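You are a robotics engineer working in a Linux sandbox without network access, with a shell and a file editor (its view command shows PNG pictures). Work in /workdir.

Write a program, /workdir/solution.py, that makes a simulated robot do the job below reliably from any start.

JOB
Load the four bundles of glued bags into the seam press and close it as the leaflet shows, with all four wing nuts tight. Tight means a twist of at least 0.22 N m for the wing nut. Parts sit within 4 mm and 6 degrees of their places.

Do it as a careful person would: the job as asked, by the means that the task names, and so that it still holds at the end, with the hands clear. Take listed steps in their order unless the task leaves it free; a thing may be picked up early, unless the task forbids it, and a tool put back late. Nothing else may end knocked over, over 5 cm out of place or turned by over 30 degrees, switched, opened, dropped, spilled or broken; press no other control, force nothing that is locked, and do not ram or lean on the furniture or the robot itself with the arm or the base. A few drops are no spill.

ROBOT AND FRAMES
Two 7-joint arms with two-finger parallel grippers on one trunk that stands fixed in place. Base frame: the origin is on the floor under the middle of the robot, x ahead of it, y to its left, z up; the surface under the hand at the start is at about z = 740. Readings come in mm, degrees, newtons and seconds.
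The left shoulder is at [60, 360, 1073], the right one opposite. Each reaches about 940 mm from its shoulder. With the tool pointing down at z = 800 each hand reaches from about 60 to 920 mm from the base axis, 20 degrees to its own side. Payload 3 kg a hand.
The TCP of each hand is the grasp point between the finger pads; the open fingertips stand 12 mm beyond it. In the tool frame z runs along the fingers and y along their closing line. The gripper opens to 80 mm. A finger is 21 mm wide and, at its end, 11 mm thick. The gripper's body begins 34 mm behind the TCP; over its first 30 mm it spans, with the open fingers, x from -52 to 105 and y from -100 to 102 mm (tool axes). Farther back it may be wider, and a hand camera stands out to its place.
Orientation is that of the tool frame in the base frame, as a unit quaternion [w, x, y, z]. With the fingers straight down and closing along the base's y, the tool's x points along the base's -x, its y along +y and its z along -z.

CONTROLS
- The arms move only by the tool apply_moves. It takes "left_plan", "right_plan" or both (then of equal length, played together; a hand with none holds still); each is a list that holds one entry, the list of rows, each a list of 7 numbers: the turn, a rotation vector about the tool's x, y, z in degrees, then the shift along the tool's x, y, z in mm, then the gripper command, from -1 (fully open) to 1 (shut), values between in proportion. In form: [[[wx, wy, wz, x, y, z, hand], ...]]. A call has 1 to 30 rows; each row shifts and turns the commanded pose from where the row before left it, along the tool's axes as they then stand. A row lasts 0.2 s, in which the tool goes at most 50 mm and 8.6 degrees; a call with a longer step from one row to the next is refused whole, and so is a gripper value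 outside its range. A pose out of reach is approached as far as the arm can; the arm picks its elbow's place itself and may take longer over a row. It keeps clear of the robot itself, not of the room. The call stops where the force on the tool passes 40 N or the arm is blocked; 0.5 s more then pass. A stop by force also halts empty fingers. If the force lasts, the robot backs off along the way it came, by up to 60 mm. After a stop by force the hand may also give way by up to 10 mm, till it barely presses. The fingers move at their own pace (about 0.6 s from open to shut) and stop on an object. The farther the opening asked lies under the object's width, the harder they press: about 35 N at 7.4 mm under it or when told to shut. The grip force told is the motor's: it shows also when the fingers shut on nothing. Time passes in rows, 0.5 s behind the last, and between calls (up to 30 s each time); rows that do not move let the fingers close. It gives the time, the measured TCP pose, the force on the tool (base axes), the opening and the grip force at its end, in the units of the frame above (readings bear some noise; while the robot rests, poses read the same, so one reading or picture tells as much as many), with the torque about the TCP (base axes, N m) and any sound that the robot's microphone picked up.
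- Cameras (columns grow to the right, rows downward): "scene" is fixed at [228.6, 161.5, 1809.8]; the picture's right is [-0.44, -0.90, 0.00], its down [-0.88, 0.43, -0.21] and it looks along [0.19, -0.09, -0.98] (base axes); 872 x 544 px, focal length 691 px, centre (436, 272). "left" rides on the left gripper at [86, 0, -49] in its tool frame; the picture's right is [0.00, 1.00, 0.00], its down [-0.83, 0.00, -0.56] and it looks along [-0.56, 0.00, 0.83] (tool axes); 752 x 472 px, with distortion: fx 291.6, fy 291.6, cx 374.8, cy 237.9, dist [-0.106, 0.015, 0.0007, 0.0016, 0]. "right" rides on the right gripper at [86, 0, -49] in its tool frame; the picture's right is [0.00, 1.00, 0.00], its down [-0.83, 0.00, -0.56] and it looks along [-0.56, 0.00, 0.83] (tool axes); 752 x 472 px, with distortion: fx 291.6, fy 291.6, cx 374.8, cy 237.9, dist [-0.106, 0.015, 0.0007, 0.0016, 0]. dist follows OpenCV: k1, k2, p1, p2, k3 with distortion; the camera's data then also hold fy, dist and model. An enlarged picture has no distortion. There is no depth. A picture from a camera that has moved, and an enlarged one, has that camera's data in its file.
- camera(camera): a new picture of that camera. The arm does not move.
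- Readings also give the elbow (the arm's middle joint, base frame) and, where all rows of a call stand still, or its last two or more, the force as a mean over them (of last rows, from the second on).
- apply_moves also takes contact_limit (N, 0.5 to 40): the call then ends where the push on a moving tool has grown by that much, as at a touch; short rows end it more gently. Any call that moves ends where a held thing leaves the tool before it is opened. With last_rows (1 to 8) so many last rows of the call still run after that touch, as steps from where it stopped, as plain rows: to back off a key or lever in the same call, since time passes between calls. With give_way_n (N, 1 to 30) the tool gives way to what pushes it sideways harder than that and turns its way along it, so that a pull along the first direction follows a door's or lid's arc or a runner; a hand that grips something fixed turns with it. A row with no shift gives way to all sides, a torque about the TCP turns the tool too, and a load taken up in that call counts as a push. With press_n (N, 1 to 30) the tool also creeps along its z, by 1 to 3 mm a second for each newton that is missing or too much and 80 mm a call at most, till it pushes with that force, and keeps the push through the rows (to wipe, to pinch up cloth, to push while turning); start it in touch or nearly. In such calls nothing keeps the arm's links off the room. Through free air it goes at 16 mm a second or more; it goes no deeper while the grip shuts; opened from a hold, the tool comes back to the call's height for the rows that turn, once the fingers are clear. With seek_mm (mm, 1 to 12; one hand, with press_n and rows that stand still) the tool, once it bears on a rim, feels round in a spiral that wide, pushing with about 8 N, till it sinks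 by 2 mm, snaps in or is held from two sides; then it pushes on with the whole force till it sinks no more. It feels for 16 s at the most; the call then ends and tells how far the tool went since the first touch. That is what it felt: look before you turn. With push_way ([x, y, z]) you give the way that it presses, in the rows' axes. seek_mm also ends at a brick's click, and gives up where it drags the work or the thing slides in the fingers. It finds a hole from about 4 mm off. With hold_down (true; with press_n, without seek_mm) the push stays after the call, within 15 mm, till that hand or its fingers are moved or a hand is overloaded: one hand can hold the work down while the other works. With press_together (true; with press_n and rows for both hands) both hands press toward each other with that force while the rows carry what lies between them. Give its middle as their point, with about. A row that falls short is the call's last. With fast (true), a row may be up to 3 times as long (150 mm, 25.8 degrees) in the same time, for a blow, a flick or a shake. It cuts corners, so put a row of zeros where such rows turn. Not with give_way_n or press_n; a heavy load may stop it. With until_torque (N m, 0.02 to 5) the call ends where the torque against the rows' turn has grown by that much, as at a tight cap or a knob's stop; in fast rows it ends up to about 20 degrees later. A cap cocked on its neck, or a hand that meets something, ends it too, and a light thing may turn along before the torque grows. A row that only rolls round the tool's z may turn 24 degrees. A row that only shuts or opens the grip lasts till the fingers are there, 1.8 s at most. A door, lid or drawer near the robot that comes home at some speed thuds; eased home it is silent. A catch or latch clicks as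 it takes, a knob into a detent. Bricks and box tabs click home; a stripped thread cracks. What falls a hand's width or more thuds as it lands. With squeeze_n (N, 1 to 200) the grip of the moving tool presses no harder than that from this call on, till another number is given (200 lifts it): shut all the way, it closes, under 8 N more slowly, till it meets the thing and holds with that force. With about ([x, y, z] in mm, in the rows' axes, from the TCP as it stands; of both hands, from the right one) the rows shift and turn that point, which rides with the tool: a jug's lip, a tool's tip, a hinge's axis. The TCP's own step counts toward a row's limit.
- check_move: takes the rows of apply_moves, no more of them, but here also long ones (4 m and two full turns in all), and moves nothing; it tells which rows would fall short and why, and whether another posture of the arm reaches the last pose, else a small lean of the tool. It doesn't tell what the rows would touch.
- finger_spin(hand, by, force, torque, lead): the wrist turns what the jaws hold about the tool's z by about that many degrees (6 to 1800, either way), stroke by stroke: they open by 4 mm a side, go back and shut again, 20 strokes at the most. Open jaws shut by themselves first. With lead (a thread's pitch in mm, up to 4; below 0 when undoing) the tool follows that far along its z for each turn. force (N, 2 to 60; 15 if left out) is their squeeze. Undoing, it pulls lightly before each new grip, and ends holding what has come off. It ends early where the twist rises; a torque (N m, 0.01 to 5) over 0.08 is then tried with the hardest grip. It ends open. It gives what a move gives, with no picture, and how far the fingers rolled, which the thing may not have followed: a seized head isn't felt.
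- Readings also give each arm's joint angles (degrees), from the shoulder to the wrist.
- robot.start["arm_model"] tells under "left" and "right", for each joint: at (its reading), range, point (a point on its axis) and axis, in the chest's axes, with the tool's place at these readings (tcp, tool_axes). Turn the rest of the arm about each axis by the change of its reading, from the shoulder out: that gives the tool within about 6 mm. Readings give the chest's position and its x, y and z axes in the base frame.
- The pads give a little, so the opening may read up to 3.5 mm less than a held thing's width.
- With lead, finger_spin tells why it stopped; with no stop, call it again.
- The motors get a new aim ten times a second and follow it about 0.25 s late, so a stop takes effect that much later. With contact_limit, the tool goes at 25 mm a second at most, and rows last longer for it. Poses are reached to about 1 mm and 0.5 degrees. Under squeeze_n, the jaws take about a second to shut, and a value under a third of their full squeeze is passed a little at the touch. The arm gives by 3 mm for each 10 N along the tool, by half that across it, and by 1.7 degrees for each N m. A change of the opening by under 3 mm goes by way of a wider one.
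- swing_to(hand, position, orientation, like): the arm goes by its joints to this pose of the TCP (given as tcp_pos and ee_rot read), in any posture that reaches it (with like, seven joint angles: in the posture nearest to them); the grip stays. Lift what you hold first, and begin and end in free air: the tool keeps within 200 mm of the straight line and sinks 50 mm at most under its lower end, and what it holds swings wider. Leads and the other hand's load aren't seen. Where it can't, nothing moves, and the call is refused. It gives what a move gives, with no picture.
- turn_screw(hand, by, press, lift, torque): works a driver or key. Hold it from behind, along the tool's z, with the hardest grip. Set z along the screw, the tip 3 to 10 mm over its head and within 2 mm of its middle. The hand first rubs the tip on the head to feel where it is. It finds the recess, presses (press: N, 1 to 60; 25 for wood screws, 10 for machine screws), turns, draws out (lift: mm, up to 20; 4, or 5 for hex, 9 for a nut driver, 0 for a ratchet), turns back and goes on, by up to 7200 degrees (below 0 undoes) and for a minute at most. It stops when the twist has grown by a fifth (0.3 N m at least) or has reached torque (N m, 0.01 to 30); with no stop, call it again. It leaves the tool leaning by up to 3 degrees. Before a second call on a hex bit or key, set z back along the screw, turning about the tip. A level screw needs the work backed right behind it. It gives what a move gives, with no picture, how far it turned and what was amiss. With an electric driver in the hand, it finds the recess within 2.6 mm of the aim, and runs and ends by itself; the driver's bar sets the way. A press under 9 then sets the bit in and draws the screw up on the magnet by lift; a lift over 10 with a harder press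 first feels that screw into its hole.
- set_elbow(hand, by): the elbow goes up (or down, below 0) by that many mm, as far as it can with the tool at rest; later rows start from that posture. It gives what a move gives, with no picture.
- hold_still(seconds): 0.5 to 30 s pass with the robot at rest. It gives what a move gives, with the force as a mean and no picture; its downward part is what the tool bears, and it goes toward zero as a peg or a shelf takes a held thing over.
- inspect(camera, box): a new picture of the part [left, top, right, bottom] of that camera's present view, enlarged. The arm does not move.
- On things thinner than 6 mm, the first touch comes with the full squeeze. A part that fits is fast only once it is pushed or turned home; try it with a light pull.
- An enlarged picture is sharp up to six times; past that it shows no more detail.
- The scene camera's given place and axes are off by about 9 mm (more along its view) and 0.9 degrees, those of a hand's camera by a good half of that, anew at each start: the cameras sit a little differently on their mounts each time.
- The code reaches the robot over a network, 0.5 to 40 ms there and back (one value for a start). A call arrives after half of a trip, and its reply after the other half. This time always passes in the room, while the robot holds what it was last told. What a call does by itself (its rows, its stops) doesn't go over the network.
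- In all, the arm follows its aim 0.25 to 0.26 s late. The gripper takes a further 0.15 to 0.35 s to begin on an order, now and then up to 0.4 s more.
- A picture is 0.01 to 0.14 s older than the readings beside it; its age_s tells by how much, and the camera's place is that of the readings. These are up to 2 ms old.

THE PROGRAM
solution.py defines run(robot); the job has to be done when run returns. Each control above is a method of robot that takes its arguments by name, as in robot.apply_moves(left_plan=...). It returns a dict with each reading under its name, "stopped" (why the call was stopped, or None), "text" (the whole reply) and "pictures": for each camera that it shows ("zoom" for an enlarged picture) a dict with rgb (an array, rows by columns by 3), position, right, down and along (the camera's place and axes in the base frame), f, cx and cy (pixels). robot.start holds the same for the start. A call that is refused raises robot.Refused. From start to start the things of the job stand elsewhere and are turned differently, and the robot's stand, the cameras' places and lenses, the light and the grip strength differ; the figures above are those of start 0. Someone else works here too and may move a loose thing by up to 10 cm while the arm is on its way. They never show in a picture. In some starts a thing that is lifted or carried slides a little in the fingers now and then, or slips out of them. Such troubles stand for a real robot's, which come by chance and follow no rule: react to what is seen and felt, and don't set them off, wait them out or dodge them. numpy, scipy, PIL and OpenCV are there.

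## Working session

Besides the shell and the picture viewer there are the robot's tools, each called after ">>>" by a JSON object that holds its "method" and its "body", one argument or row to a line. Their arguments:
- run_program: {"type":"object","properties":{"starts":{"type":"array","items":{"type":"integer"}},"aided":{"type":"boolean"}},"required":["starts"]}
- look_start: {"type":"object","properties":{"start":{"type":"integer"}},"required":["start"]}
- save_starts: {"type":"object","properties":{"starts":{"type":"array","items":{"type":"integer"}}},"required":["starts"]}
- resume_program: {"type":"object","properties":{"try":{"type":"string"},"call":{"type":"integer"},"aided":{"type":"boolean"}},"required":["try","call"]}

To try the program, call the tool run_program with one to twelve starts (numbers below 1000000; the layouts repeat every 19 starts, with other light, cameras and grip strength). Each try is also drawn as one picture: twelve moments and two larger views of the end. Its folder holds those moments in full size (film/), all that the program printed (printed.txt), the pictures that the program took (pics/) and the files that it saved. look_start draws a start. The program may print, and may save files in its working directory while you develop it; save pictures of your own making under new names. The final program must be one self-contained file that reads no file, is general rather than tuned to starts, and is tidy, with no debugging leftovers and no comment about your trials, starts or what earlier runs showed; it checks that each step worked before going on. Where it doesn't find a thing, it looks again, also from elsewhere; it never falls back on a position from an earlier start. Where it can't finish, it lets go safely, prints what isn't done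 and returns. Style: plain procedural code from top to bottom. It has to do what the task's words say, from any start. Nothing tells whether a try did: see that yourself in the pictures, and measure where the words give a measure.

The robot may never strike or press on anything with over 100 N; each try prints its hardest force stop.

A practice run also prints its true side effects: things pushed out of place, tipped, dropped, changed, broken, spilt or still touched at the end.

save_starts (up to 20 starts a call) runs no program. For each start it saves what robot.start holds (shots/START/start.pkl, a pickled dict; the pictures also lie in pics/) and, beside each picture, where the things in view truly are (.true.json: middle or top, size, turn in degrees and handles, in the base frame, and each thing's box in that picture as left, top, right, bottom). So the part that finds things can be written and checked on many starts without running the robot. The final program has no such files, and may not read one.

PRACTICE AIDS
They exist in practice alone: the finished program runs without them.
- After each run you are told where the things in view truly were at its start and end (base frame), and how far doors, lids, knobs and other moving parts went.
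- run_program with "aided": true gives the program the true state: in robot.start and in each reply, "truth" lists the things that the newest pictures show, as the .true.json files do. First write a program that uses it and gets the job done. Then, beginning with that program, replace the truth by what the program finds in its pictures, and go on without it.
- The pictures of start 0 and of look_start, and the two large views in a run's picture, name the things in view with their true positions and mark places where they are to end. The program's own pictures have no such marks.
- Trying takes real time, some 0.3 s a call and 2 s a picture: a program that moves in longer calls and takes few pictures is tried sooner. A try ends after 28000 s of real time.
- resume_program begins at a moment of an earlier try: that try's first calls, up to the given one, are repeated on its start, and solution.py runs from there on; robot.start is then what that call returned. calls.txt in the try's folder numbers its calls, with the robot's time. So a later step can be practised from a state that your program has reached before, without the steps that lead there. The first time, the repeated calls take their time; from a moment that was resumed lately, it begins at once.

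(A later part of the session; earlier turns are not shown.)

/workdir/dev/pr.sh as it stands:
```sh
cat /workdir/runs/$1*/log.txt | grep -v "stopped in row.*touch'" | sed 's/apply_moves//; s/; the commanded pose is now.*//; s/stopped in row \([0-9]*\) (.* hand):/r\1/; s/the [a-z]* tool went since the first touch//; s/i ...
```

```bash
cd /workdir/dev; bash pr.sh 047_start68 200 | grep -v " spot " | sed -n '85,230p'
```

```text
[224 332s] FETCH bundle right [ 634.92 -230.08 740.39] rel [-8. 0. 24.] 34.89 0.0 open 65 cost 0.03
[231 343s] fit right bundle [-2.63 -0.69 0.09 -0.01 0.02 -0.12] 0.99
[231 343s] gap 46.47
[233 348s] fit right bundle [-0.03 0.43 -0.08 -0. -0. -0.07] 0.96
[235 354s] opening 54.1 [ 0.1 -0.3 -1. -0.05 0.01 0.03]
[239 363s] in hand [-5.56 -0.46 -7.95 -0.26 12.64 -0.52] 0.66
[239 363s] fit right middle board [-0.25 0.72 0.79 -0. 0.01 -0.16] 0.93
[241 370s] * ['r5 the held thing left the tool
The bundle slipped out of the fingers; looking again.
[250 383s] press left [ 0.24 -0.51 -0.29 0.03 -0.01 -0.09] 0.72
[252 383s] survey left {} 0
[269 390s] survey right {'bundle': 1} 3
[276 448s] survey left {} 3
[281 456s] fit left middle board [-0.55 -0.5 -1.65 0.01 0. 0.14] 0.97
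[281 456s] fit left bundle [-2.04 -0.41 -1.01 0.05 -0.08 0.24] 0.99
[281 456s] STEP 4
[281 456s] FETCH bundle right [ 354.51 -132.15 740.98] rel [-8. 0. 24.] 0.27 0.0 open 65 cost 0.06
[288 466s] fit right clamp bar [-0.27 -0.5 0.18 0.01 -0.01 -0.1 ] 0.99
[288 466s] fit right bundle [-0.34 -0.96 -0.69 0. 0.04 -0.23] 0.99
[288 466s] gap 16.8
[290 471s] fit right bundle [-0.8 1.28 -0.27 -0. 0.01 0.13] 1.0
[292 477s] opening 54.2 [-0.2 -0.2 0.3 0.05 -0.05 -0.06]
[296 485s] in hand [ 0.42 -0.02 -0.54 0.05 0.01 0.23] 0.99
[296 485s] fit right middle board [ 1.55 -0.58 1.9 0.01 0.03 0. ] 0.93
[299 490s] left 4.8
[304 496s] fit right middle board [-1.39 0.17 -0.28 -0. -0. 0.06] 0.85
[304 496s] fit right bundle [-1.78 0.1 0.87 -0.09 -0.03 0.05] 0.98
[304 496s] STEP 5
[304 496s] FETCH top board left [594.83 433.29 739.36] rel [ 0. 0. 26.5] -51.82 0.0 open 26 cost 0.06
[311 506s] fit left top board [ 1.45 -1.18 -0.01 0.04 -0.19 -0.1 ] 0.99
[311 506s] gap 47.85
[313 511s] fit left top board [-1.33 0.62 0.16 -0.01 -0.04 -0.05] 0.93
[315 516s] opening 15.5 [ 0.6 -0.5 -0.1 -0.24 0. -0.05]
[317 519s] press right [ 1.19 0.15 -0.45 0.05 0. 0.54] 0.66
[319 523s] in hand [ 0.1 0.09 0.39 0.09 -0.04 -0.17] 0.9
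[321 525s] fit right top board [ 0.81 -1.49 0.52 -0.05 0.09 0.28] 0.9
The top board was not put in: the press is not where it was seen; looking again.
[325 537s] left 4.3
[335 550s] press left [ 1.93 0.76 -0.08 -1.15 -0.03 -0.04] 0.75
[337 550s] survey left {} 0
[346 557s] survey right {} 0
[346 557s] FETCH top board left [596.18 434.08 739.71] rel [-15. 0. 26.5] -50.37 0.0 open 26 cost 0.35
[352 570s] fit left top board [ 1.3 0.61 -0.23 0.08 -0.25 0.07] 0.98
[352 570s] gap 47.98
[354 575s] fit left top board [ 0.12 0.52 0.77 0. -0.06 -0.03] 0.97
[356 580s] opening 15.8 [ 0.1 -0.6 0. 0.12 0.18 0.09]
[358 583s] press right [-3.25 -0.37 -0.37 -0.11 0.08 0.05] 0.68
[360 587s] in hand [ 0.57 0.02 -0.14 0.1 -0.1 -0.15] 0.92
[362 589s] fit right top board [ 1.03 -0.81 0.92 0.14 0.05 0.28] 0.94
The top board was not put in: the press is not where it was seen; looking again.
[366 600s] left 5.5
[376 613s] press left [-1.85 0.1 -1.19 -0.21 -0.21 0.02] 0.77
[378 613s] survey left {} 0
[385 620s] survey right {} 0
[385 620s] FETCH top board left [592.24 431.5 740.15] rel [15. -0. 26.5] -53.3 0.0 open 26 cost 0.66
[391 632s] fit left top board [ 4.52 -1.1 0.18 -0.04 -0.21 -0.04] 0.98
[391 632s] gap 48.83
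[393 637s] fit left top board [-0.2 0.29 -0.91 -0. 0.01 0.01] 0.95
[395 642s] opening 15.8 [-0.4 0.3 0.1 -0.26 0.03 0.03]
[397 644s] press right [-0.29 -1.12 -1.2 -0.01 -0.02 0.03] 0.67
[399 649s] in hand [ 0.08 0.16 0.48 0.05 -0.09 -0.07] 0.94
[401 650s] fit right top board [ 1.86 -1.65 0.64 0.07 0.08 0.13] 0.88
The top board was not put in: the press is not where it was seen; looking again.
[405 662s] left 4.4
[415 675s] press left [ 0.17 0.41 -2.24 -0.12 0.04 0.08] 0.78
[417 675s] survey left {} 0
[425 682s] survey right {} 0
[425 682s] FETCH top board left [593.84 435.82 739.22] rel [-30. 0. 26.5] -49.33 0.0 open 26 cost 0.95
[431 695s] fit left top board [ 1.46 -1.96 0.5 0.08 -0.08 -0.07] 0.98
[431 695s] gap 48.23
[433 700s] fit left top board [-0.76 0.51 0.1 0.02 -0.04 -0. ] 0.86
[435 705s] opening 15.8 [ 0.8 -0.5 -0.2 0.06 0.03 0.13]
[436 707s] * ['r10 the held thing left the tool
The top board slipped out of the fingers; looking again.
[443 716s] press left [-1.07 -1.08 -0.36 -0.11 -0.05 -0.37] 0.74
[447 716s] survey left {} 0
[455 724s] survey right {} 0
[455 724s] FETCH top board left [591.45 431.2 742.35] rel [30. -0. 26.5] -56.13 0.0 open 26 cost 1.27
[461 736s] fit left top board [ 4.5 -1.79 -3.16 -0.03 -0.02 -0.13] 0.95
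[461 736s] gap 47.69
[463 742s] fit left top board [ 0.42 0.62 0.55 0.02 -0.07 0. ] 0.9
[465 746s] opening 15.7 [-0.3 -0.6 -0.4 0.23 0. -0.05]
[467 749s] press right [ 1.44 -0.97 -0.18 0.08 -0.04 0.22] 0.67
[469 753s] in hand [ 0.74 0.15 -2.15 0.04 -1.96 -0.15] 0.94
[471 755s] fit right top board [ 0.3 -1.74 0.49 0.03 0.08 0.06] 0.91
The top board was not put in: the press is not where it was seen; looking again.
[475 766s] left 7.7
[485 780s] press left [ 2.13 1.18 -1.34 -0. -0.02 0.37] 0.75
[488 780s] survey left {} 0
[495 787s] survey right {} 0
[495 787s] FETCH top board left [591.81 436.4 740.22] rel [-45. 0. 26.5] -48.54 0.0 open 26 cost 1.54
[501 799s] fit left top board [ 0.57 -2.76 -0.72 0.07 -0.08 -0.02] 0.97
[501 799s] gap 47.99
[503 804s] fit left top board [-0.29 1.07 1.05 0.03 -0.04 -0.06] 0.96
[505 809s] opening 15.7 [-0.6 -0.4 0.7 -0.17 0.12 0. ]
[507 812s] press right [ 0.15 -1.51 0.96 -0.03 -0.04 -0.05] 0.67
[509 816s] in hand [ 1.35 -0.05 0.07 0.17 0.22 -0.11] 0.91
[511 817s] fit right top board [-1.01 -0.24 -0.07 -0.05 -0.04 0.22] 0.93
The top board was not put in: the press is not where it was seen; looking again.
[515 829s] left 3.9
[525 842s] press left [-1.88 -1.52 -0.8 -0.16 -0.06 -0.38] 0.73
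[527 842s] survey left {} 0
[534 849s] survey right {} 0
[534 849s] FETCH top board left [591.49 436.83 738.98] rel [45. -0. 26.5] -57.61 0.0 open 26 cost 1.88
[540 862s] fit left top board [ 0.8 0.72 0.59 0.01 -0.15 0.01] 0.97
[540 862s] gap 48.07
[541 867s] ! left elbow [ 273.8 414. 1311.9] [ -14. 28.2 0.8 127.1 -0.6 24.6 -102.2]
[542 867s] fit left top board [-0.36 -1.32 0.04 0.02 -0.04 0.06] 0.92
[544 872s] opening 15.7 [-0.4 0.4 -0.3 -0.28 0.1 -0.11]
[546 874s] press right [ 0.72 1.46 -0.54 0.07 0. 0.43] 0.69
[548 879s] in hand [-0.36 0.22 0.12 0.25 0.32 -0.21] 0.96
[550 880s] fit right top board [ 1.61 -0.16 1.1 0.16 0.09 0.29] 0.86
The top board was not put in: the press is not where it was seen; looking again.
[554 892s] left 4.2
[564 905s] press left [ 0.98 1.21 -0.7 -0.12 -0.1 0.07] 0.74
[566 905s] survey left {} 0
[575 912s] survey right {} 0
[575 912s] FETCH top board left [592.86 437.03 738.6 ] rel [ 0. 0. 26.5] 127.16 0.0 open 26 cost 3.29
[581 925s] fit left top board [ 0.86 0.21 1.35 0.04 0.2 -0.1 ] 0.99
[581 925s] gap 48.46
[583 930s] fit left top board [ 0.44 -0.69 -0.23 0. 0.02 0.06] 0.91
[585 935s] opening 15.9 [-0.3 -0.2 -0.9 -0.1 -0.05 -0.04]
[586 937s] * ['r10 the held thing left the tool
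The top board slipped out of the fingers; looking again.
[593 945s] press left [-0.15 0.44 -0.43 -0.12 -0.09 -0.26] 0.76
[597 945s] survey left {} 0
[605 953s] survey right {} 0
[605 953s] FETCH top board left [596.51 435.75 742.61] rel [ 0. 0. 26.5] 126.95 0.0 open 26 cost 3.28
[611 965s] fit left top board [ 4.57 -0.23 -3.09 0.07 0.01 0.07] 0.98
[611 965s] gap 48.02
[613 971s] fit left top board [ 0.13 -0.4 0.51 0.02 -0. -0.04] 0.94
[615 975s] opening 15.8 [-0.8 -0.3 0.2 -0.23 -0.08 -0.13]
[617 978s] press right [-0.51 -1.34 0.01 0.1 -0.05 0.53] 0.68
[620 988s] in hand [ 0.25 -0.19 0.41 -0.16 0.12 -0.16] 0.91
[622 990s] fit right top board [-1.24 1.9 0.81 -0.24 -0.02 0.05] 0.92
The top board was not put in: the press is not where it was seen; looking again.
[627 1006s] left 19.4
[637 1018s] press left [-0.2 -0.38 -0.87 -0.14 -0.04 0. ] 0.73
[640 1018s] survey left {} 0
[650 1026s] survey right {} 0
[650 1026s] FETCH top board left [598.92 434.49 740.9 ] rel [15. 0. 26.5] 125.39 0.0 open 26 cost 3.49
[656 1039s] fit left top board [ 4.31 -0.36 -1.71 0.02 0.1 -0.09] 0.97
[656 1039s] gap 47.69
[658 1044s] fit left top board [-0.17 -0.07 0.29 0.05 0.05 -0.04] 0.93
[660 1049s] opening 15.8 [ 0.4 0.3 1.3 -0.01 0.15 0.04]
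[662 1052s] press right [ 0.23 1.45 -0.41 0.08 -0.06 0.54] 0.69
```

```bash
cd /workdir/dev; cat p5_job.py | sed -n '1,340p'
```

```text
# ---------------------------------------------------------------- picking and placing

CARRY = 135
PITCH, THREAD_TOP, NUT_SEAT = 1.25, 106.3, 99
SWING = 112
# The grips on a nut that is on its stud: width between the fingers, height of the fingertips, turn of the hand.
ACROSS_TIPS, ON_HUB = (42, 9, 90), (16.6, 4, 0)
CLEAR_OF_WINGS = 52
HOPS = [(0, 0)] + [(r * np.cos(a), r * np.sin(a)) for r, n in ((1, 6), (2, 12)) for a in np.arange(n) * 2 * np.pi / n]


class Setback(Exception):
    """A step went wrong in a way that a new look and another try may mend."""


def refit(pic, thing, sigma, more=()):
    """The pose of a thing in a picture, where the other things and more shapes may hide parts of it."""
    sigma = np.array(sigma, float)
    if thing['name'] == 'washer':
        sigma[5] = .01
    pose, quality = fit_well(pic, SHAPE[thing['name']], thing['pose'], sigma, covers(thing) + list(more))
    log('    fit', pic['hand'], thing['name'], untwist(inv(thing['pose']) @ pose), quality)  # DEV
    return pose, quality


def hand_shape(hand):
    return [(HAND + finger_shape(reading(hand, 'opening')), tool(hand))]


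def close_look(hand, part):
    return look(hand, middle(part['name'], part['pose']), 170) if part['name'] in SMALL else look(hand)


def back(G, distance):
    return G @ frame((0, 0, -distance))


def refresh_press(pic):
    pose, quality = fit_press(pic, [3, 3, 1, .2, .2, 1])
    if quality > .75 and in_view(pic, put(bed()['pose'], surface('bed'))).mean() > .5:
        move_press(bed(), pose)


def refresh_neighbours(pic, part):
    """Measure anew the press and the loose things round a part, so that the gaps between them are known."""
    for thing in [bed()] + loose_parts():
        points = put(thing['pose'], surface(thing['name']))
        distance = np.linalg.norm(points[:, :2] - part['pose'][:2, 3], axis=1).min()
        if thing is bed() and distance < 130:
            refresh_press(pic)
        elif thing is not part and distance < 70:
            pose, quality = refit(pic, thing, [3, 3, 1, .2, .2, 1])
            if quality > .75 and in_view(pic, points).mean() > .5:
                thing['pose'] = lying(pose)


def sight(hand, part, sigma, pic=None):
    pose, quality = refit(pic or close_look(hand, part), part, sigma)
    if quality < .62:
        state['refuted'].append(part['pose'])
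        raise Setback('is not where it was seen')
    part['pose'] = lying(pose)


def hover(way):
    hand, G = way['hand'], back(grip_pose(way), 120)
    way['tried'] = grip_pose(way)
    park(OTHER[hand], G[:2, 3])
    rise(hand)
    swing(hand, up(G, 80))
    state['grip'][hand] = 1 - way['opening'] / 40
    go(hand, G)
    if np.linalg.norm((tool(hand) - G)[:3, 3]) > 15:
        raise Setback('is out of reach for this grip')


def close_in(way):
    """Bring the open fingers down round a part, guided by the hand's camera."""
    hand, part = way['hand'], way['part']
    blocked = glide(hand, back(grip_pose(way), 26), pace=.12, limit=8)
    if not blocked:
        sight(hand, part, [1, 1, 1, 1, 1, 1] if toppled(part) else [1.3, 1.3, .6, .1, .1, 1])
        G = grip_pose(way)
        touched = glide(hand, back(G, 21), G, pace=.08, limit=6)
        blocked = (inv(tool(hand)) @ G)[2, 3] > (2.5 if touched else 5)
    if blocked:
        log('  blocked', untwist(inv(tool(hand)) @ grip_pose(way)), ft(hand))  # DEV
        raise Setback('could not be reached: the hand was stopped')
    if toppled(part) and part['name'] == 'wing nut':
        glide(hand, up(tool(hand), -2.5), pace=.01, limit=1.5)
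        log('  ground', tool(hand)[2, 3] - grip_pose(way)[2, 3], ft(hand))  # DEV


def reach(way):
    """Put the open fingers round a loose part; tells whether there was room for the hand."""
    hand, part = way['hand'], way['part']
    log('FETCH', part['name'], hand, part['pose'][:3, 3], 'rel', way['rel'][:3, 3], wrist(hand, grip_pose(way)), lean_of(way['rel']), 'open', way['opening'], 'cost', way['cost'])  # DEV
    hover(way)
    pic = look(hand)
    refresh_neighbours(pic, part)
    sight(hand, part, [4, 4, 4, 2, 2, 2] if toppled(part) else [4, 4, 1.5, .3, .3, 3], None if part['name'] in SMALL else pic)
    gap = room(grip_pose(way), way['width'], obstacles(state['things'], part['pose'], part))
    log('  gap', gap)  # DEV
    if gap < ROOM - 1:
        state['failed'].append(grip_pose(way))
        return False
    state['grip'][hand] = 1 - (way['width'] + np.clip(gap, ROOM, 10)) / 40
    close_in(way)
    return True


def grip(way):
    opening = open_to(way['hand'], 0)
    log('  opening', opening, ft(way['hand']))  # DEV
    if not way['width'] - 4 < opening < way['width'] + 2:
        raise Setback('was not gripped')
    way.update(held=inv(grip_pose(way)) @ way['part']['pose'], origin=tool(way['hand']), ground=footing(way['part']))


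def fetch(way):
    """Grip a part and lift it; tells whether there was room for the hand."""
    hand, part = way['hand'], way['part']
    if not reach(way):
        return False
    grip(way)
    out = back(tool(hand), 25)
    carry(way, out, up(out, max(TABLE + CARRY - part['pose'][2, 3] - 22, 40)))
    return True


def holding(way):
    return 'origin' in way and state['grip'][way['hand']] > .9 and reading(way['hand'], 'opening') > way['width'] - 4


def check_hold(way):
    way['part']['pose'] = tool(way['hand']) @ way['held']
    if not holding(way):
        raise Setback('slipped out of the fingers')


def carry(way, *goals):
    stopped = go(way['hand'], *goals, pace=.6)['stopped']
    check_hold(way)
    if stopped:
        raise Setback('met something on its way')


def measure_hold(way, pic=None):
    """See how the part sits between the fingers."""
    part = way['part']
    check_hold(way)
    pic = pic or close_look(way['hand'], part)
    across = np.abs(way['held'][1, :3]) if part['name'] != 'washer' else np.zeros(3)
    sigma = np.r_[2 - 1.6 * across, .5 + 1.5 * across] if part['name'] != 'washer' else np.array([1.5, 1.5, 2, 1.5, 1.5, .01])
    pose, quality = max((fit_well(pic, SHAPE[part['name']], part['pose'], sigma * [1, 1, 1, k, k, k]) for k in (.5, 3)), key=lambda pair: pair[1])
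    log('    in hand', untwist(inv(part['pose']) @ pose), quality)  # DEV
    if quality < .55:
        raise Setback('has shifted in the fingers')
    way['held'], part['pose'] = inv(pic['tool']) @ pose, pose


def lower(way, depth, limit=4, **options):
    """Lower a held part that far, or till a second touch confirms the first; gives the way that is left."""
    hand = way['hand']
    z = tool(hand)[2, 3] - depth
    for _ in range(2):
        touched = glide(hand, up(tool(hand), z - tool(hand)[2, 3]), pace=.07, limit=limit, **options)
        check_hold(way)
        if not touched:
            break
    log('  left', tool(hand)[2, 3] - z)  # DEV
    return tool(hand)[2, 3] - z


def over(way, place, height):
    """The tool's pose that holds the part over a place in the press, its underside that high above the bed's."""
    return bed()['pose'] @ up(place, height - place[2, 3]) @ way['spin'] @ inv(way['held'])


def let_go(way, gap=5):
    hand = way['hand']
    state['grip'][hand] = 1 - (way['width'] + gap) / 40
    glide(hand, back(tool(hand), 1))
    open_to(hand, way['width'] + gap)
    glide(hand, back(tool(hand), 30), pace=.2)


def set_down(way, G):
    """Take a held part to the table, where the tool's pose G puts it; the hand travels upright."""
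    hand, body = way['hand'], put(way['held'], surface(way['part']['name']))
    ends = [tool(hand), back(G, 25)]
    path = [ends[0], *[tool_at(T[:3, 3], tool_yaw(hand, T)) for T in ends], ends[1]]
    high = max(tool(hand)[2, 3], TABLE + CARRY - min((body @ T[2, :3]).min() for T in path))
    carry(way, *[up(T, high - T[2, 3]) for T in path], up(back(G, 25), 4), back(up(G, 8), 8))
    lower(way, 22)
    let_go(way)


def shift(way):
    """Take a part to another spot on the table, and look how a toppled one has come to lie."""
    part, was_toppled = way['part'], toppled(way['part'])
    log('SHIFT to', way['goal'][:3, 3], lean_of(way['goal']), 'part lean', np.degrees(np.arccos(min(1, (way['goal'] @ way['held'])[2, 2]))))  # DEV
    if fetch(way):
        set_down(way, way['goal'])
        part['pose'] = flat(np.r_[part['pose'][:2, 3], TABLE], yaw_of(part['pose']))
        if was_toppled:
            survey()


def push(way):
    """Push a part with the shut fingers, and look where it has come to lie."""
    hand, part = way['hand'], way['part']
    log('PUSH', way['stroke'])  # DEV
    if reach(way):
        start = tool(hand)
        if glide(hand, shifted(start, way['stroke']), pace=.1, limit=12):
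            state['failed'].append(start)
        log('  pushed', (tool(hand) - start)[:3, 3], ft(hand))  # DEV
        glide(hand, up(shifted(tool(hand), -4 * way['stroke'] / np.linalg.norm(way['stroke'])), 30), pace=.2)
        part.update(way['moved'], lost=True)
        survey()


def seat(way, place, **options):
    """Lower a part onto what lies under its place, and let go."""
    check_hold(way)
    if lower(way, way['part']['pose'][2, 3] - bed()['pose'][2, 3] - place[2, 3] + 5, **options) > 9.5:
        raise Setback('does not go down to its place')
    let_go(way)


def lay_bundle(way, place):
    hand = way['hand']
    carry(way, over(way, place, CARRY))
    carry(way, over(way, place, place[2, 3] + 28))
    pic = look(hand)
    measure_hold(way, pic)
    under = top_board()
    pose, quality = refit(pic, under, [2, 2, 1, .1, .1, .4])
    if quality < .6:
        raise Setback('was not put in: the press is not where it was seen')
    move_press(under, pose)
    glide(hand, over(way, place, place[2, 3] + 20), pace=.1)
    seat(way, place)


def thread_on(way, place, hop):
    """Lower a part onto its studs, trying a little to each side where it meets their tops."""
    hand = way['hand']
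    glide(hand, over(way, place, STUD_TOP + 4), pace=.15)
    top, last = tool(hand)[2, 3] - 4, np.zeros(2)
    for offset in hop * np.array(HOPS):
        if (offset != last).any():
            glide(hand, shifted(tool(hand), np.r_[offset - last, 3]), pace=.1)
        last = offset
        touched = glide(hand, up(tool(hand), top - 8 - tool(hand)[2, 3]), pace=.04, limit=3)
        log('  hop', offset, touched, tool(hand)[2, 3] - top, ft(hand))  # DEV
        check_hold(way)
        if not touched or tool(hand)[2, 3] < top - 4:
            return seat(way, place, limit=5, give_way=2)
    raise Setback('does not go onto the studs')


def lay_board(way, place):
    """The other hand's camera, which stays at rest, sees first the press and then the board held over it."""
    hand, part = way['hand'], way['part']
    pic = look(OTHER[hand], put(bed()['pose'], [0, 0, 55]), 380)
    seen_bed, bed_quality = fit_press(pic, [3, 3, 1, .2, .2, .5], hand_shape(hand))
    carry(way, over(way, place, CARRY))
    measure_hold(way)
    carry(way, over(way, place, STUD_TOP + 12))
    pic = look(OTHER[hand], put(bed()['pose'], [0, 0, STUD_TOP + 15]), 340)
    seen_part, part_quality = refit(pic, part, [3, 3, 1, .3, .3, .5], hand_shape(hand))
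    if min(bed_quality, part_quality) < .7:
        raise Setback('was not put in: the press is not where it was seen')
    move_press(bed(), level(part['pose']) @ inv(level(seen_part)) @ level(seen_bed))
    thread_on(way, place, 1.6)


def lay_bar(way, place):
    hand = way['hand']
    outward = 35 * np.sign(place[0, 3]) * bed()['pose'][:3, 0]
    carry(way, shifted(over(way, place, CARRY), outward))
    carry(way, shifted(over(way, place, STUD_TOP + 15), outward))
    pic = look(hand)
    measure_hold(way, pic)
    studs = [piece for b in (-1, 1) for piece in stud(place[0, 3], STUD_Y * b, place[2, 3])]
    pose, quality = fit(pic, studs, bed()['pose'], [2, 2, 1, .1, .1, .3], covers(bed()))
    log('    studs', untwist(inv(bed()['pose']) @ pose), quality)  # DEV
    if quality < .55:
        raise Setback('was not put in: the studs are not where they were seen')
    move_press(bed(), pose)
    glide(hand, over(way, place, STUD_TOP + 8), pace=.2)
    thread_on(way, place, 1.5)


def aim_at_stud(way, place):
    """Bring a washer or nut close over its stud, guided by a picture that shows both."""
    hand, part = way['hand'], way['part']
    measure_hold(way)
    carry(way, over(way, place, CARRY + 15))
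    pose, press_quality = fit_press(look(hand), [3, 3, 1, .1, .1, .5])
    if press_quality > .7:
        move_press(bed(), pose)
    glide(hand, over(way, place, STUD_TOP + 15), pace=.2)
    check_hold(way)
    foot = bed()['pose'] @ flat((*place[:2, 3], 0), 0)
    pic = look(hand, put(foot, [0, 0, STUD_TOP + 5]), 130)
    measure_hold(way, pic)
    seen, quality = fit_well(pic, stud(0, 0, place[2, 3] + 1), foot, [2, 2, 1, .03, .03, .01], [(SHAPE[part['name']], part['pose'])])
    log('    stud', tool(hand)[:3, :3].T @ (seen - foot)[:3, 3], quality)  # DEV
    if quality > .58:
        move_press(bed(), shifted(bed()['pose'], put(seen, [0, 0, STUD_TOP]) - put(foot, [0, 0, STUD_TOP])))
    elif press_quality < .7:
        raise Setback('was not put in: the stud is not where it was seen')
    glide(hand, over(way, place, STUD_TOP + 4), pace=.15)


def seek(way):
    """Feel round for the stud, and push the part onto it."""
    play(way['hand'], [np.zeros(6)] * 5, press_n=8, seek_mm=4)
    check_hold(way)


def lay_washer(way, place):
    hand = way['hand']
    aim_at_stud(way, place)
    top = tool(hand)[2, 3] - 4
    if glide(hand, up(tool(hand), -12), pace=.04, limit=3):
        log('  touch', tool(hand)[2, 3] - top)  # DEV
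        seek(way)
    if tool(hand)[2, 3] > top - 5:
        raise Setback('does not go onto its stud')
    seat(way, place, limit=5, give_way=2)


def roll(hand, degrees, step, axis=(0, 0, 1), **options):
    """Turn the tool clockwise, as seen from above, in rows of that many degrees.
```

```bash
cd /workdir/dev; sed -n '340,665p' p5_job.py
```

```text
    """Turn the tool clockwise, as seen from above, in rows of that many degrees.

    Gives how far it turned, and whether it was stopped.
    """
    n, before = int(abs(degrees) / step) + 1, wrist(hand, tool(hand))
    reply = play(hand, [np.r_[np.multiply(axis, degrees / n), 0, 0, 0]] * n + [np.zeros(6)] * 2, **options)
    return before - wrist(hand, tool(hand)), bool(reply['stopped'])


def face(way, kind):
    """Choose, of the two grips of that kind on a nut, the one that leaves the wrist a long turn."""
    width, tip, spin = kind
    rels = [flat((0, 0, 0), spin + half) @ tool_at((0, 0, tip + TIP), 0) for half in (0, 180)]
    way.update(width=width, opening=width + 10, rel=min(rels, key=lambda rel: abs(wrist(way['hand'], way['part']['pose'] @ rel) - 25)))


def screw(way, most, step, torque):
    """With the open fingers round a nut, turn it down in half turns; gives the angle at which the twist rose, if it did."""
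    hand, nut = way['hand'], way['part']
    start, turned = nut['pose'], 0
    while True:
        opening = open_to(hand, 0)
        if not way['width'] - 4 < opening < way['width'] + 7:
            raise Setback('was not gripped')
        angle, stopped = roll(hand, min(wrist(hand, tool(hand)) + SWING, most - turned), step, until_torque=torque, give_way_n=30)
        turned += angle
        nut['pose'] = up(start, -turned / 360 * PITCH) @ flat((0, 0, 0), -turned)
        off = (grip_pose(way) - tool(hand))[:3, 3]
        log('  stroke', off, turned, stopped, ft(hand), opening, reading(hand, 'opening'))  # DEV
        if reading(hand, 'opening') < way['width'] - 4:
            raise Setback('slipped out of the fingers')
        if stopped or turned > most - 20:
            let_go(way, CLEAR_OF_WINGS - way['width'])
            return turned if stopped else None
        open_to(hand, CLEAR_OF_WINGS)
        play(hand, [np.r_[0, 0, 0, .7 * off @ tool(hand)[:3, :3]]] + [[0, 0, -22.5, 0, 0, 0]] * 8 + [np.zeros(6)] * 2, give_way_n=30)


def over_washer(nut):
    return nut['pose'][2, 3] - bed()['pose'][2, 3] - NUT_SEAT


def run_down(way):
    """Spin a nut that has just taken the thread down to a little over its washer, so that the boards stay level."""
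    hand, nut = way['hand'], way['part']
    open_to(hand, CLEAR_OF_WINGS)
    face(way, ACROSS_TIPS)
    glide(hand, grip_pose(way), pace=1)
    screw(way, (over_washer(nut) - .5) / PITCH * 360, 23, .15)


def start_thread(way):
    """Turn a nut on the top of its stud, and try with a light pull whether the thread has taken."""
    hand, nut = way['hand'], way['part']
    seek(way)
    turning = dict(axis=-way['held'][:3, 2], about=way['held'][:3, 3].tolist())
    angle, jammed = roll(hand, wrist(hand, tool(hand)) + SWING, 8, press_n=4, until_torque=.15, **turning)
    check_hold(way)
    pose = level(nut['pose'])
    log('  turned', angle, over_washer(nut), ft(hand))  # DEV
    if jammed:
        roll(hand, -angle - 10, 8, give_way_n=30, **turning)
        raise Setback('went onto its stud crooked')
    if pose[2, 3] > bed()['pose'][2, 3] + STUD_TOP + 1 or not glide(hand, up(tool(hand), 6), pace=.03, limit=7):
        raise Setback('did not take the thread')
    pose[2, 3] = bed()['pose'][2, 3] + THREAD_TOP - angle / 360 * PITCH
    nut.update(pose=pose, loaded=True)
    attempt(run_down, dict(part=nut, hand=hand))


def lay_nut(way, place):
    hand = way['hand']
    way['spin'] = way['spin'] @ flat((0, 0, 0), SWING - wrist(hand, over(way, place, STUD_TOP)))
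    aim_at_stud(way, place)
    top = tool(hand)[2, 3] - 4  # DEV
    if not glide(hand, up(tool(hand), -12), pace=.03, limit=3):
        raise Setback('missed its stud')
    log('  touch', tool(hand)[2, 3] - top, ft(hand))  # DEV
    start_thread(way)


def sits(name, pose, place):
    """Whether a part in that pose lies flat at a place in the press; one that is down on its studs can't be far off."""
    off = inv(bed()['pose'] @ place) @ pose
    askew = 0 if name in SMALL else abs(nearest(yaw_of(off), 0, 180))
    return (np.linalg.norm(off[:2, 3]) < (3.6 if name == 'bundle' else 8) and abs(off[2, 3]) < 3.6
            and lean_of(off) < (1.2 if name in STACK else 5) and askew < 4)


def check_seat(hand, part, place):
    """Look from above whether a part lies at its place."""
    name, before, under = part['name'], part['pose'], top_board()
    go(hand, up(tool(hand), max(TABLE + place[2, 3] + 80, TABLE + 165) - tool(hand)[2, 3]))
    part['pose'] = bed()['pose'] @ place
    pic = close_look(hand, part)
    if name == 'bundle':
        pose, quality = refit(pic, under, [2, 2, 1, .1, .1, .5])
        if quality > .7:
            move_press(under, pose)
    pose, quality = refit(pic, part, [2, 2, 2, 1, 1, 1])
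    part['loaded'] = quality > .6 and sits(name, pose, place)
    part['pose'] = bed()['pose'] @ place if part['loaded'] else pose if quality > .6 else before
    if part['loaded'] and is_board(part):
        refresh_press(pic)
    return part['loaded']


def put_back(way):
    """Set a held part down where it was taken or, if that was not on the table, on a free spot."""
    hand, part = way['hand'], way['part']
    if glide(hand, up(tool(hand), max(TABLE + CARRY - part['pose'][2, 3], 1)), pace=.1, limit=15, give_way=4):
        raise Setback('is stuck')
    free = None if on_table(way['ground']) else way_to_shift(settable([way]), state['things'], easy_to_take)
    set_down(way, free['goal'] if free else way['origin'])


def release(way):
    """Let go of what the hand still holds: on the table if it can be taken there, else on what lies under it."""
    hand = way['hand']
    try:
        if holding(way):
            put_back(way)
    except (Setback, state['robot'].Refused):
        if holding(way):
            glide(hand, up(tool(hand), TABLE + TIP - tool(hand)[2, 3]), pace=.07, limit=4)
    open_to(hand, max(way['width'] + 5, reading(hand, 'opening')))
    go(hand, back(tool(hand), 30), pace=.4)


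def attempt(action, way, *arguments):
    """Do something with a part; if that goes wrong, empty the hand and look at everything anew."""
    part = way['part']
    try:
        return action(way, *arguments)
    except Setback as trouble:
        print(f"The {part['name']} {trouble}; looking again.")
    except state['robot'].Refused as refusal:
        print(f"A move for the {part['name']} was refused ({refusal}); looking again.")
    state['setbacks'] = state.get('setbacks', 0) + 1  # DEV
    state['failed'] += [way['tried']] if 'tried' in way else []
    release(way)
    if state['setbacks'] > MAX_SETBACKS: raise KeyboardInterrupt  # DEV
    part['lost'] = not part['loaded']
    survey()
    return False


def easy_to_take(part, things, most=3):
    """Whether a part can be picked with ease from among these things when its turn comes."""
    if part['name'] not in STACK:
        things = [thing for thing in things if thing['name'] not in STACK]
        things += [dict(name=name, pose=bed()['pose'] @ place) for name, place, _ in STEPS if name in STACK]
    return any(way['cost'] < most for way in ways_to_pick(part, things))


def move_aside(parts, works=easy_to_take):
    """Take the first of these parts that a hand can get at to a better spot; tells whether there was one."""
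    for part in parts:
        way = way_to_better(part, state['things'], works)
        if way:
            attempt(push if 'stroke' in way else shift, way)
            return True
    return False


def clear_round_press():
    """Move aside the small parts that the hands could not get at once the press stands loaded."""
    for _ in range(12):
        if not move_aside(part for part in loose_parts() if part['name'] not in STACK and not easy_to_take(part, state['things'], 6)):
            break


def choose_first_pocket():
    """Turn the bed's frame so that the first bundle goes in on the side away from the nearest clamp bar."""
    if 'step' in state: return  # DEV
    sides = [(inv(bed()['pose']) @ part['pose'])[1, 3] for part in loose_parts() if part['name'] == 'clamp bar']
    if min(sides, key=abs, default=0) > 0:
        bed()['pose'] = bed()['pose'] @ flat((0, 0, 0), 180)


def loaded(name):
    return [thing for thing in state['things'] if thing['loaded'] and thing['name'] == name]


def loose_parts():
    return [thing for thing in known() if not thing['loaded'] and thing['name'] != 'leaflet']


def neighbours(parts):
    """The loose parts that lie close to any of these, the nearest first."""
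    gaps = [(cKDTree(put(part['pose'], surface(part['name']))).query(put(other['pose'], surface(other['name'])))[0].min(), other)
            for part in parts for other in loose_parts() if other is not part]
    return [other for gap, other in sorted(gaps, key=lambda pair: pair[0]) if gap < 25]


def put_in(way, place, lay):
    hand, part = way['hand'], way['part']
    if apart(part['pose'], bed()['pose'] @ place) < 6:
        if part['name'] == 'wing nut' and lean_of(part['pose']) < 10 and reach(way):
            grip(way)
            start_thread(way)
            return True
        hover(way)
        if check_seat(hand, part, place @ way['spin']):
            return True
    if not fetch(way):
        return False
    lay(way, place)
    if not part['loaded'] and not check_seat(hand, part, place @ way['spin']):
        raise Setback('does not lie at its place')
    return True


def load(name, place, lay):
    """Put a part of that kind at a place in the press; parts that have fallen onto something are seen to first."""
    def best_way(parts, things, most=20):
        ways = [way_to_load(part, bed()['pose'] @ place, things) for part in parts if part['name'] == name]
        return min((way for way in ways if way and way['cost'] < most), key=lambda way: way['cost'], default=None)

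    for tries in range(14):
        wanted = [part for part in loose_parts() if KIND[part['name']] == name]
        astray = [part for part in loose_parts() if not on_table(footing(part))] if tries < 8 else []
        way = best_way(astray, state['things'])
        if not way and move_aside(astray):
            continue
        way = way or best_way(wanted, state['things'])
        if way:
            if attempt(put_in, way, place, lay):
                return True
        elif not (move_aside(wanted, lambda moved, others: best_way([moved], others, 8)) or move_aside(neighbours(wanted))):
            survey()
    return False


# ---------------------------------------------------------------- tightening

TIGHT = .4
# How far the fingers turn on a nut's hub before they bear on its wings, and a little more.
PLAY, LITTLE = 30, 12


def tighten(way):
    """Turn a nut with its wings borne by the fingers; tells whether it held against the twist at once."""
    hand, nut = way['hand'], way['part']
    face(way, ON_HUB)
    log('TIGHTEN', hand, nut['pose'][:3, 3], wrist(hand, grip_pose(way)))  # DEV
    hover(way)
    refresh_press(look(hand))
    pic, p = close_look(hand, nut), nut['pose'][:3, 3]
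    hub = guesses(pic, around(p, 7), .6, 'wing nut', [resting('wing nut', p[2])], 1)[0]
    poses = [hub @ flat((0, 0, 0), yaw) for yaw in range(0, 180, 15)] + [nut['pose']]
    pose, quality = max((fit(pic, SHAPE['wing nut'], pose, [1.5, 1.5, 1, .3, .3, 6], covers(nut)) for pose in poses), key=lambda pair: pair[1])
    log('    nut', untwist(inv(nut['pose']) @ pose), quality, over_washer(dict(pose=pose)))  # DEV
    if quality < .62:
        raise Setback('is not seen on its stud')
    nut['pose'] = level(pose)
    face(way, ON_HUB)
    go(hand, back(grip_pose(way), 70))
    close_in(way)
    turned = screw(way, 400 + 360 * max(0, over_washer(nut) - 2) / PITCH, 1.5, TIGHT)
    nut['pose'] = nut['pose'] @ flat((0, 0, 0), PLAY)
    return turned is not None and turned < PLAY + LITTLE and over_washer(nut) < 3.5


def tighten_all(nuts):
    """Tighten the nuts crosswise, round after round, till none of them gives any more."""
    for rounds in range(12):
        checkpoint(16 + rounds)  # DEV
        for nut in nuts:
            hand = min(SIDE, key=lambda hand: abs(radius(hand, nut['pose'][:3, 3]) - 530))
            nut['tight'] = attempt(tighten, dict(part=nut, hand=hand))
        if all(nut['tight'] for nut in nuts):
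            break


STACK = ('bundle', 'middle board', 'top board')
STEPS = ([('bundle', flat((0, POCKET_Y * side, 24), 0), lay_bundle) for side in (1, -1)]
         + [('middle board', flat((0, 0, 42), 0), lay_board)]
         + [('bundle', flat((0, POCKET_Y * side, 48), 0), lay_bundle) for side in (1, -1)]
         + [('top board', flat((0, 0, 66), 0), lay_board)]
         + [('clamp bar', flat((STUD_X * end, 0, 78), 90), lay_bar) for end in (1, -1)]
         + [('washer', flat((STUD_X * a, STUD_Y * b, 90), 0), lay_washer) for a, b in CORNERS]
         + [('wing nut', flat((STUD_X * a, STUD_Y * b, NUT_SEAT), 0), lay_nut) for a, b in CORNERS])


def do_job():
    """Go through the leaflet's steps, as far as they can be done."""
    if not get_ready():
        return
    choose_first_pocket()
    for k, (name, place, lay) in enumerate(STEPS):
        if k < state.get('step', 0): continue  # DEV
        checkpoint(k)  # DEV
        if k < 3:
            clear_round_press()
        if not load(name, place, lay):
            return
    tighten_all([min(loaded('wing nut'), key=lambda nut: apart(nut['pose'], bed()['pose'] @ place)) for _, place, _ in STEPS[-4:]])


def report():
    """Print what is not done."""
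    left = {name: COUNT[name] - len(loaded(name)) for name, _, _ in STEPS}
    undone = [f'{count} x {name} to put in' for name, count in left.items() if count]
    loose = sum(not nut.get('tight') for nut in loaded('wing nut')) + left['wing nut']
    undone += [f'{loose} x wing nut to tighten'] if loose else []
    print('Not done: ' + ', '.join(undone) + '.' if undone else 'The press is loaded and closed, and all four wing nuts are tight.')


def run(robot):
    begin(robot)
    restore()  # DEV
    try:
        do_job()
        for hand in SIDE:
            park(hand)
    except robot.Refused as refusal:
        print('The robot refused a call:', refusal)
    except KeyboardInterrupt:  # DEV
        print('ABORT')  # DEV
    finally:  # DEV
        dump()  # DEV
    report()
```

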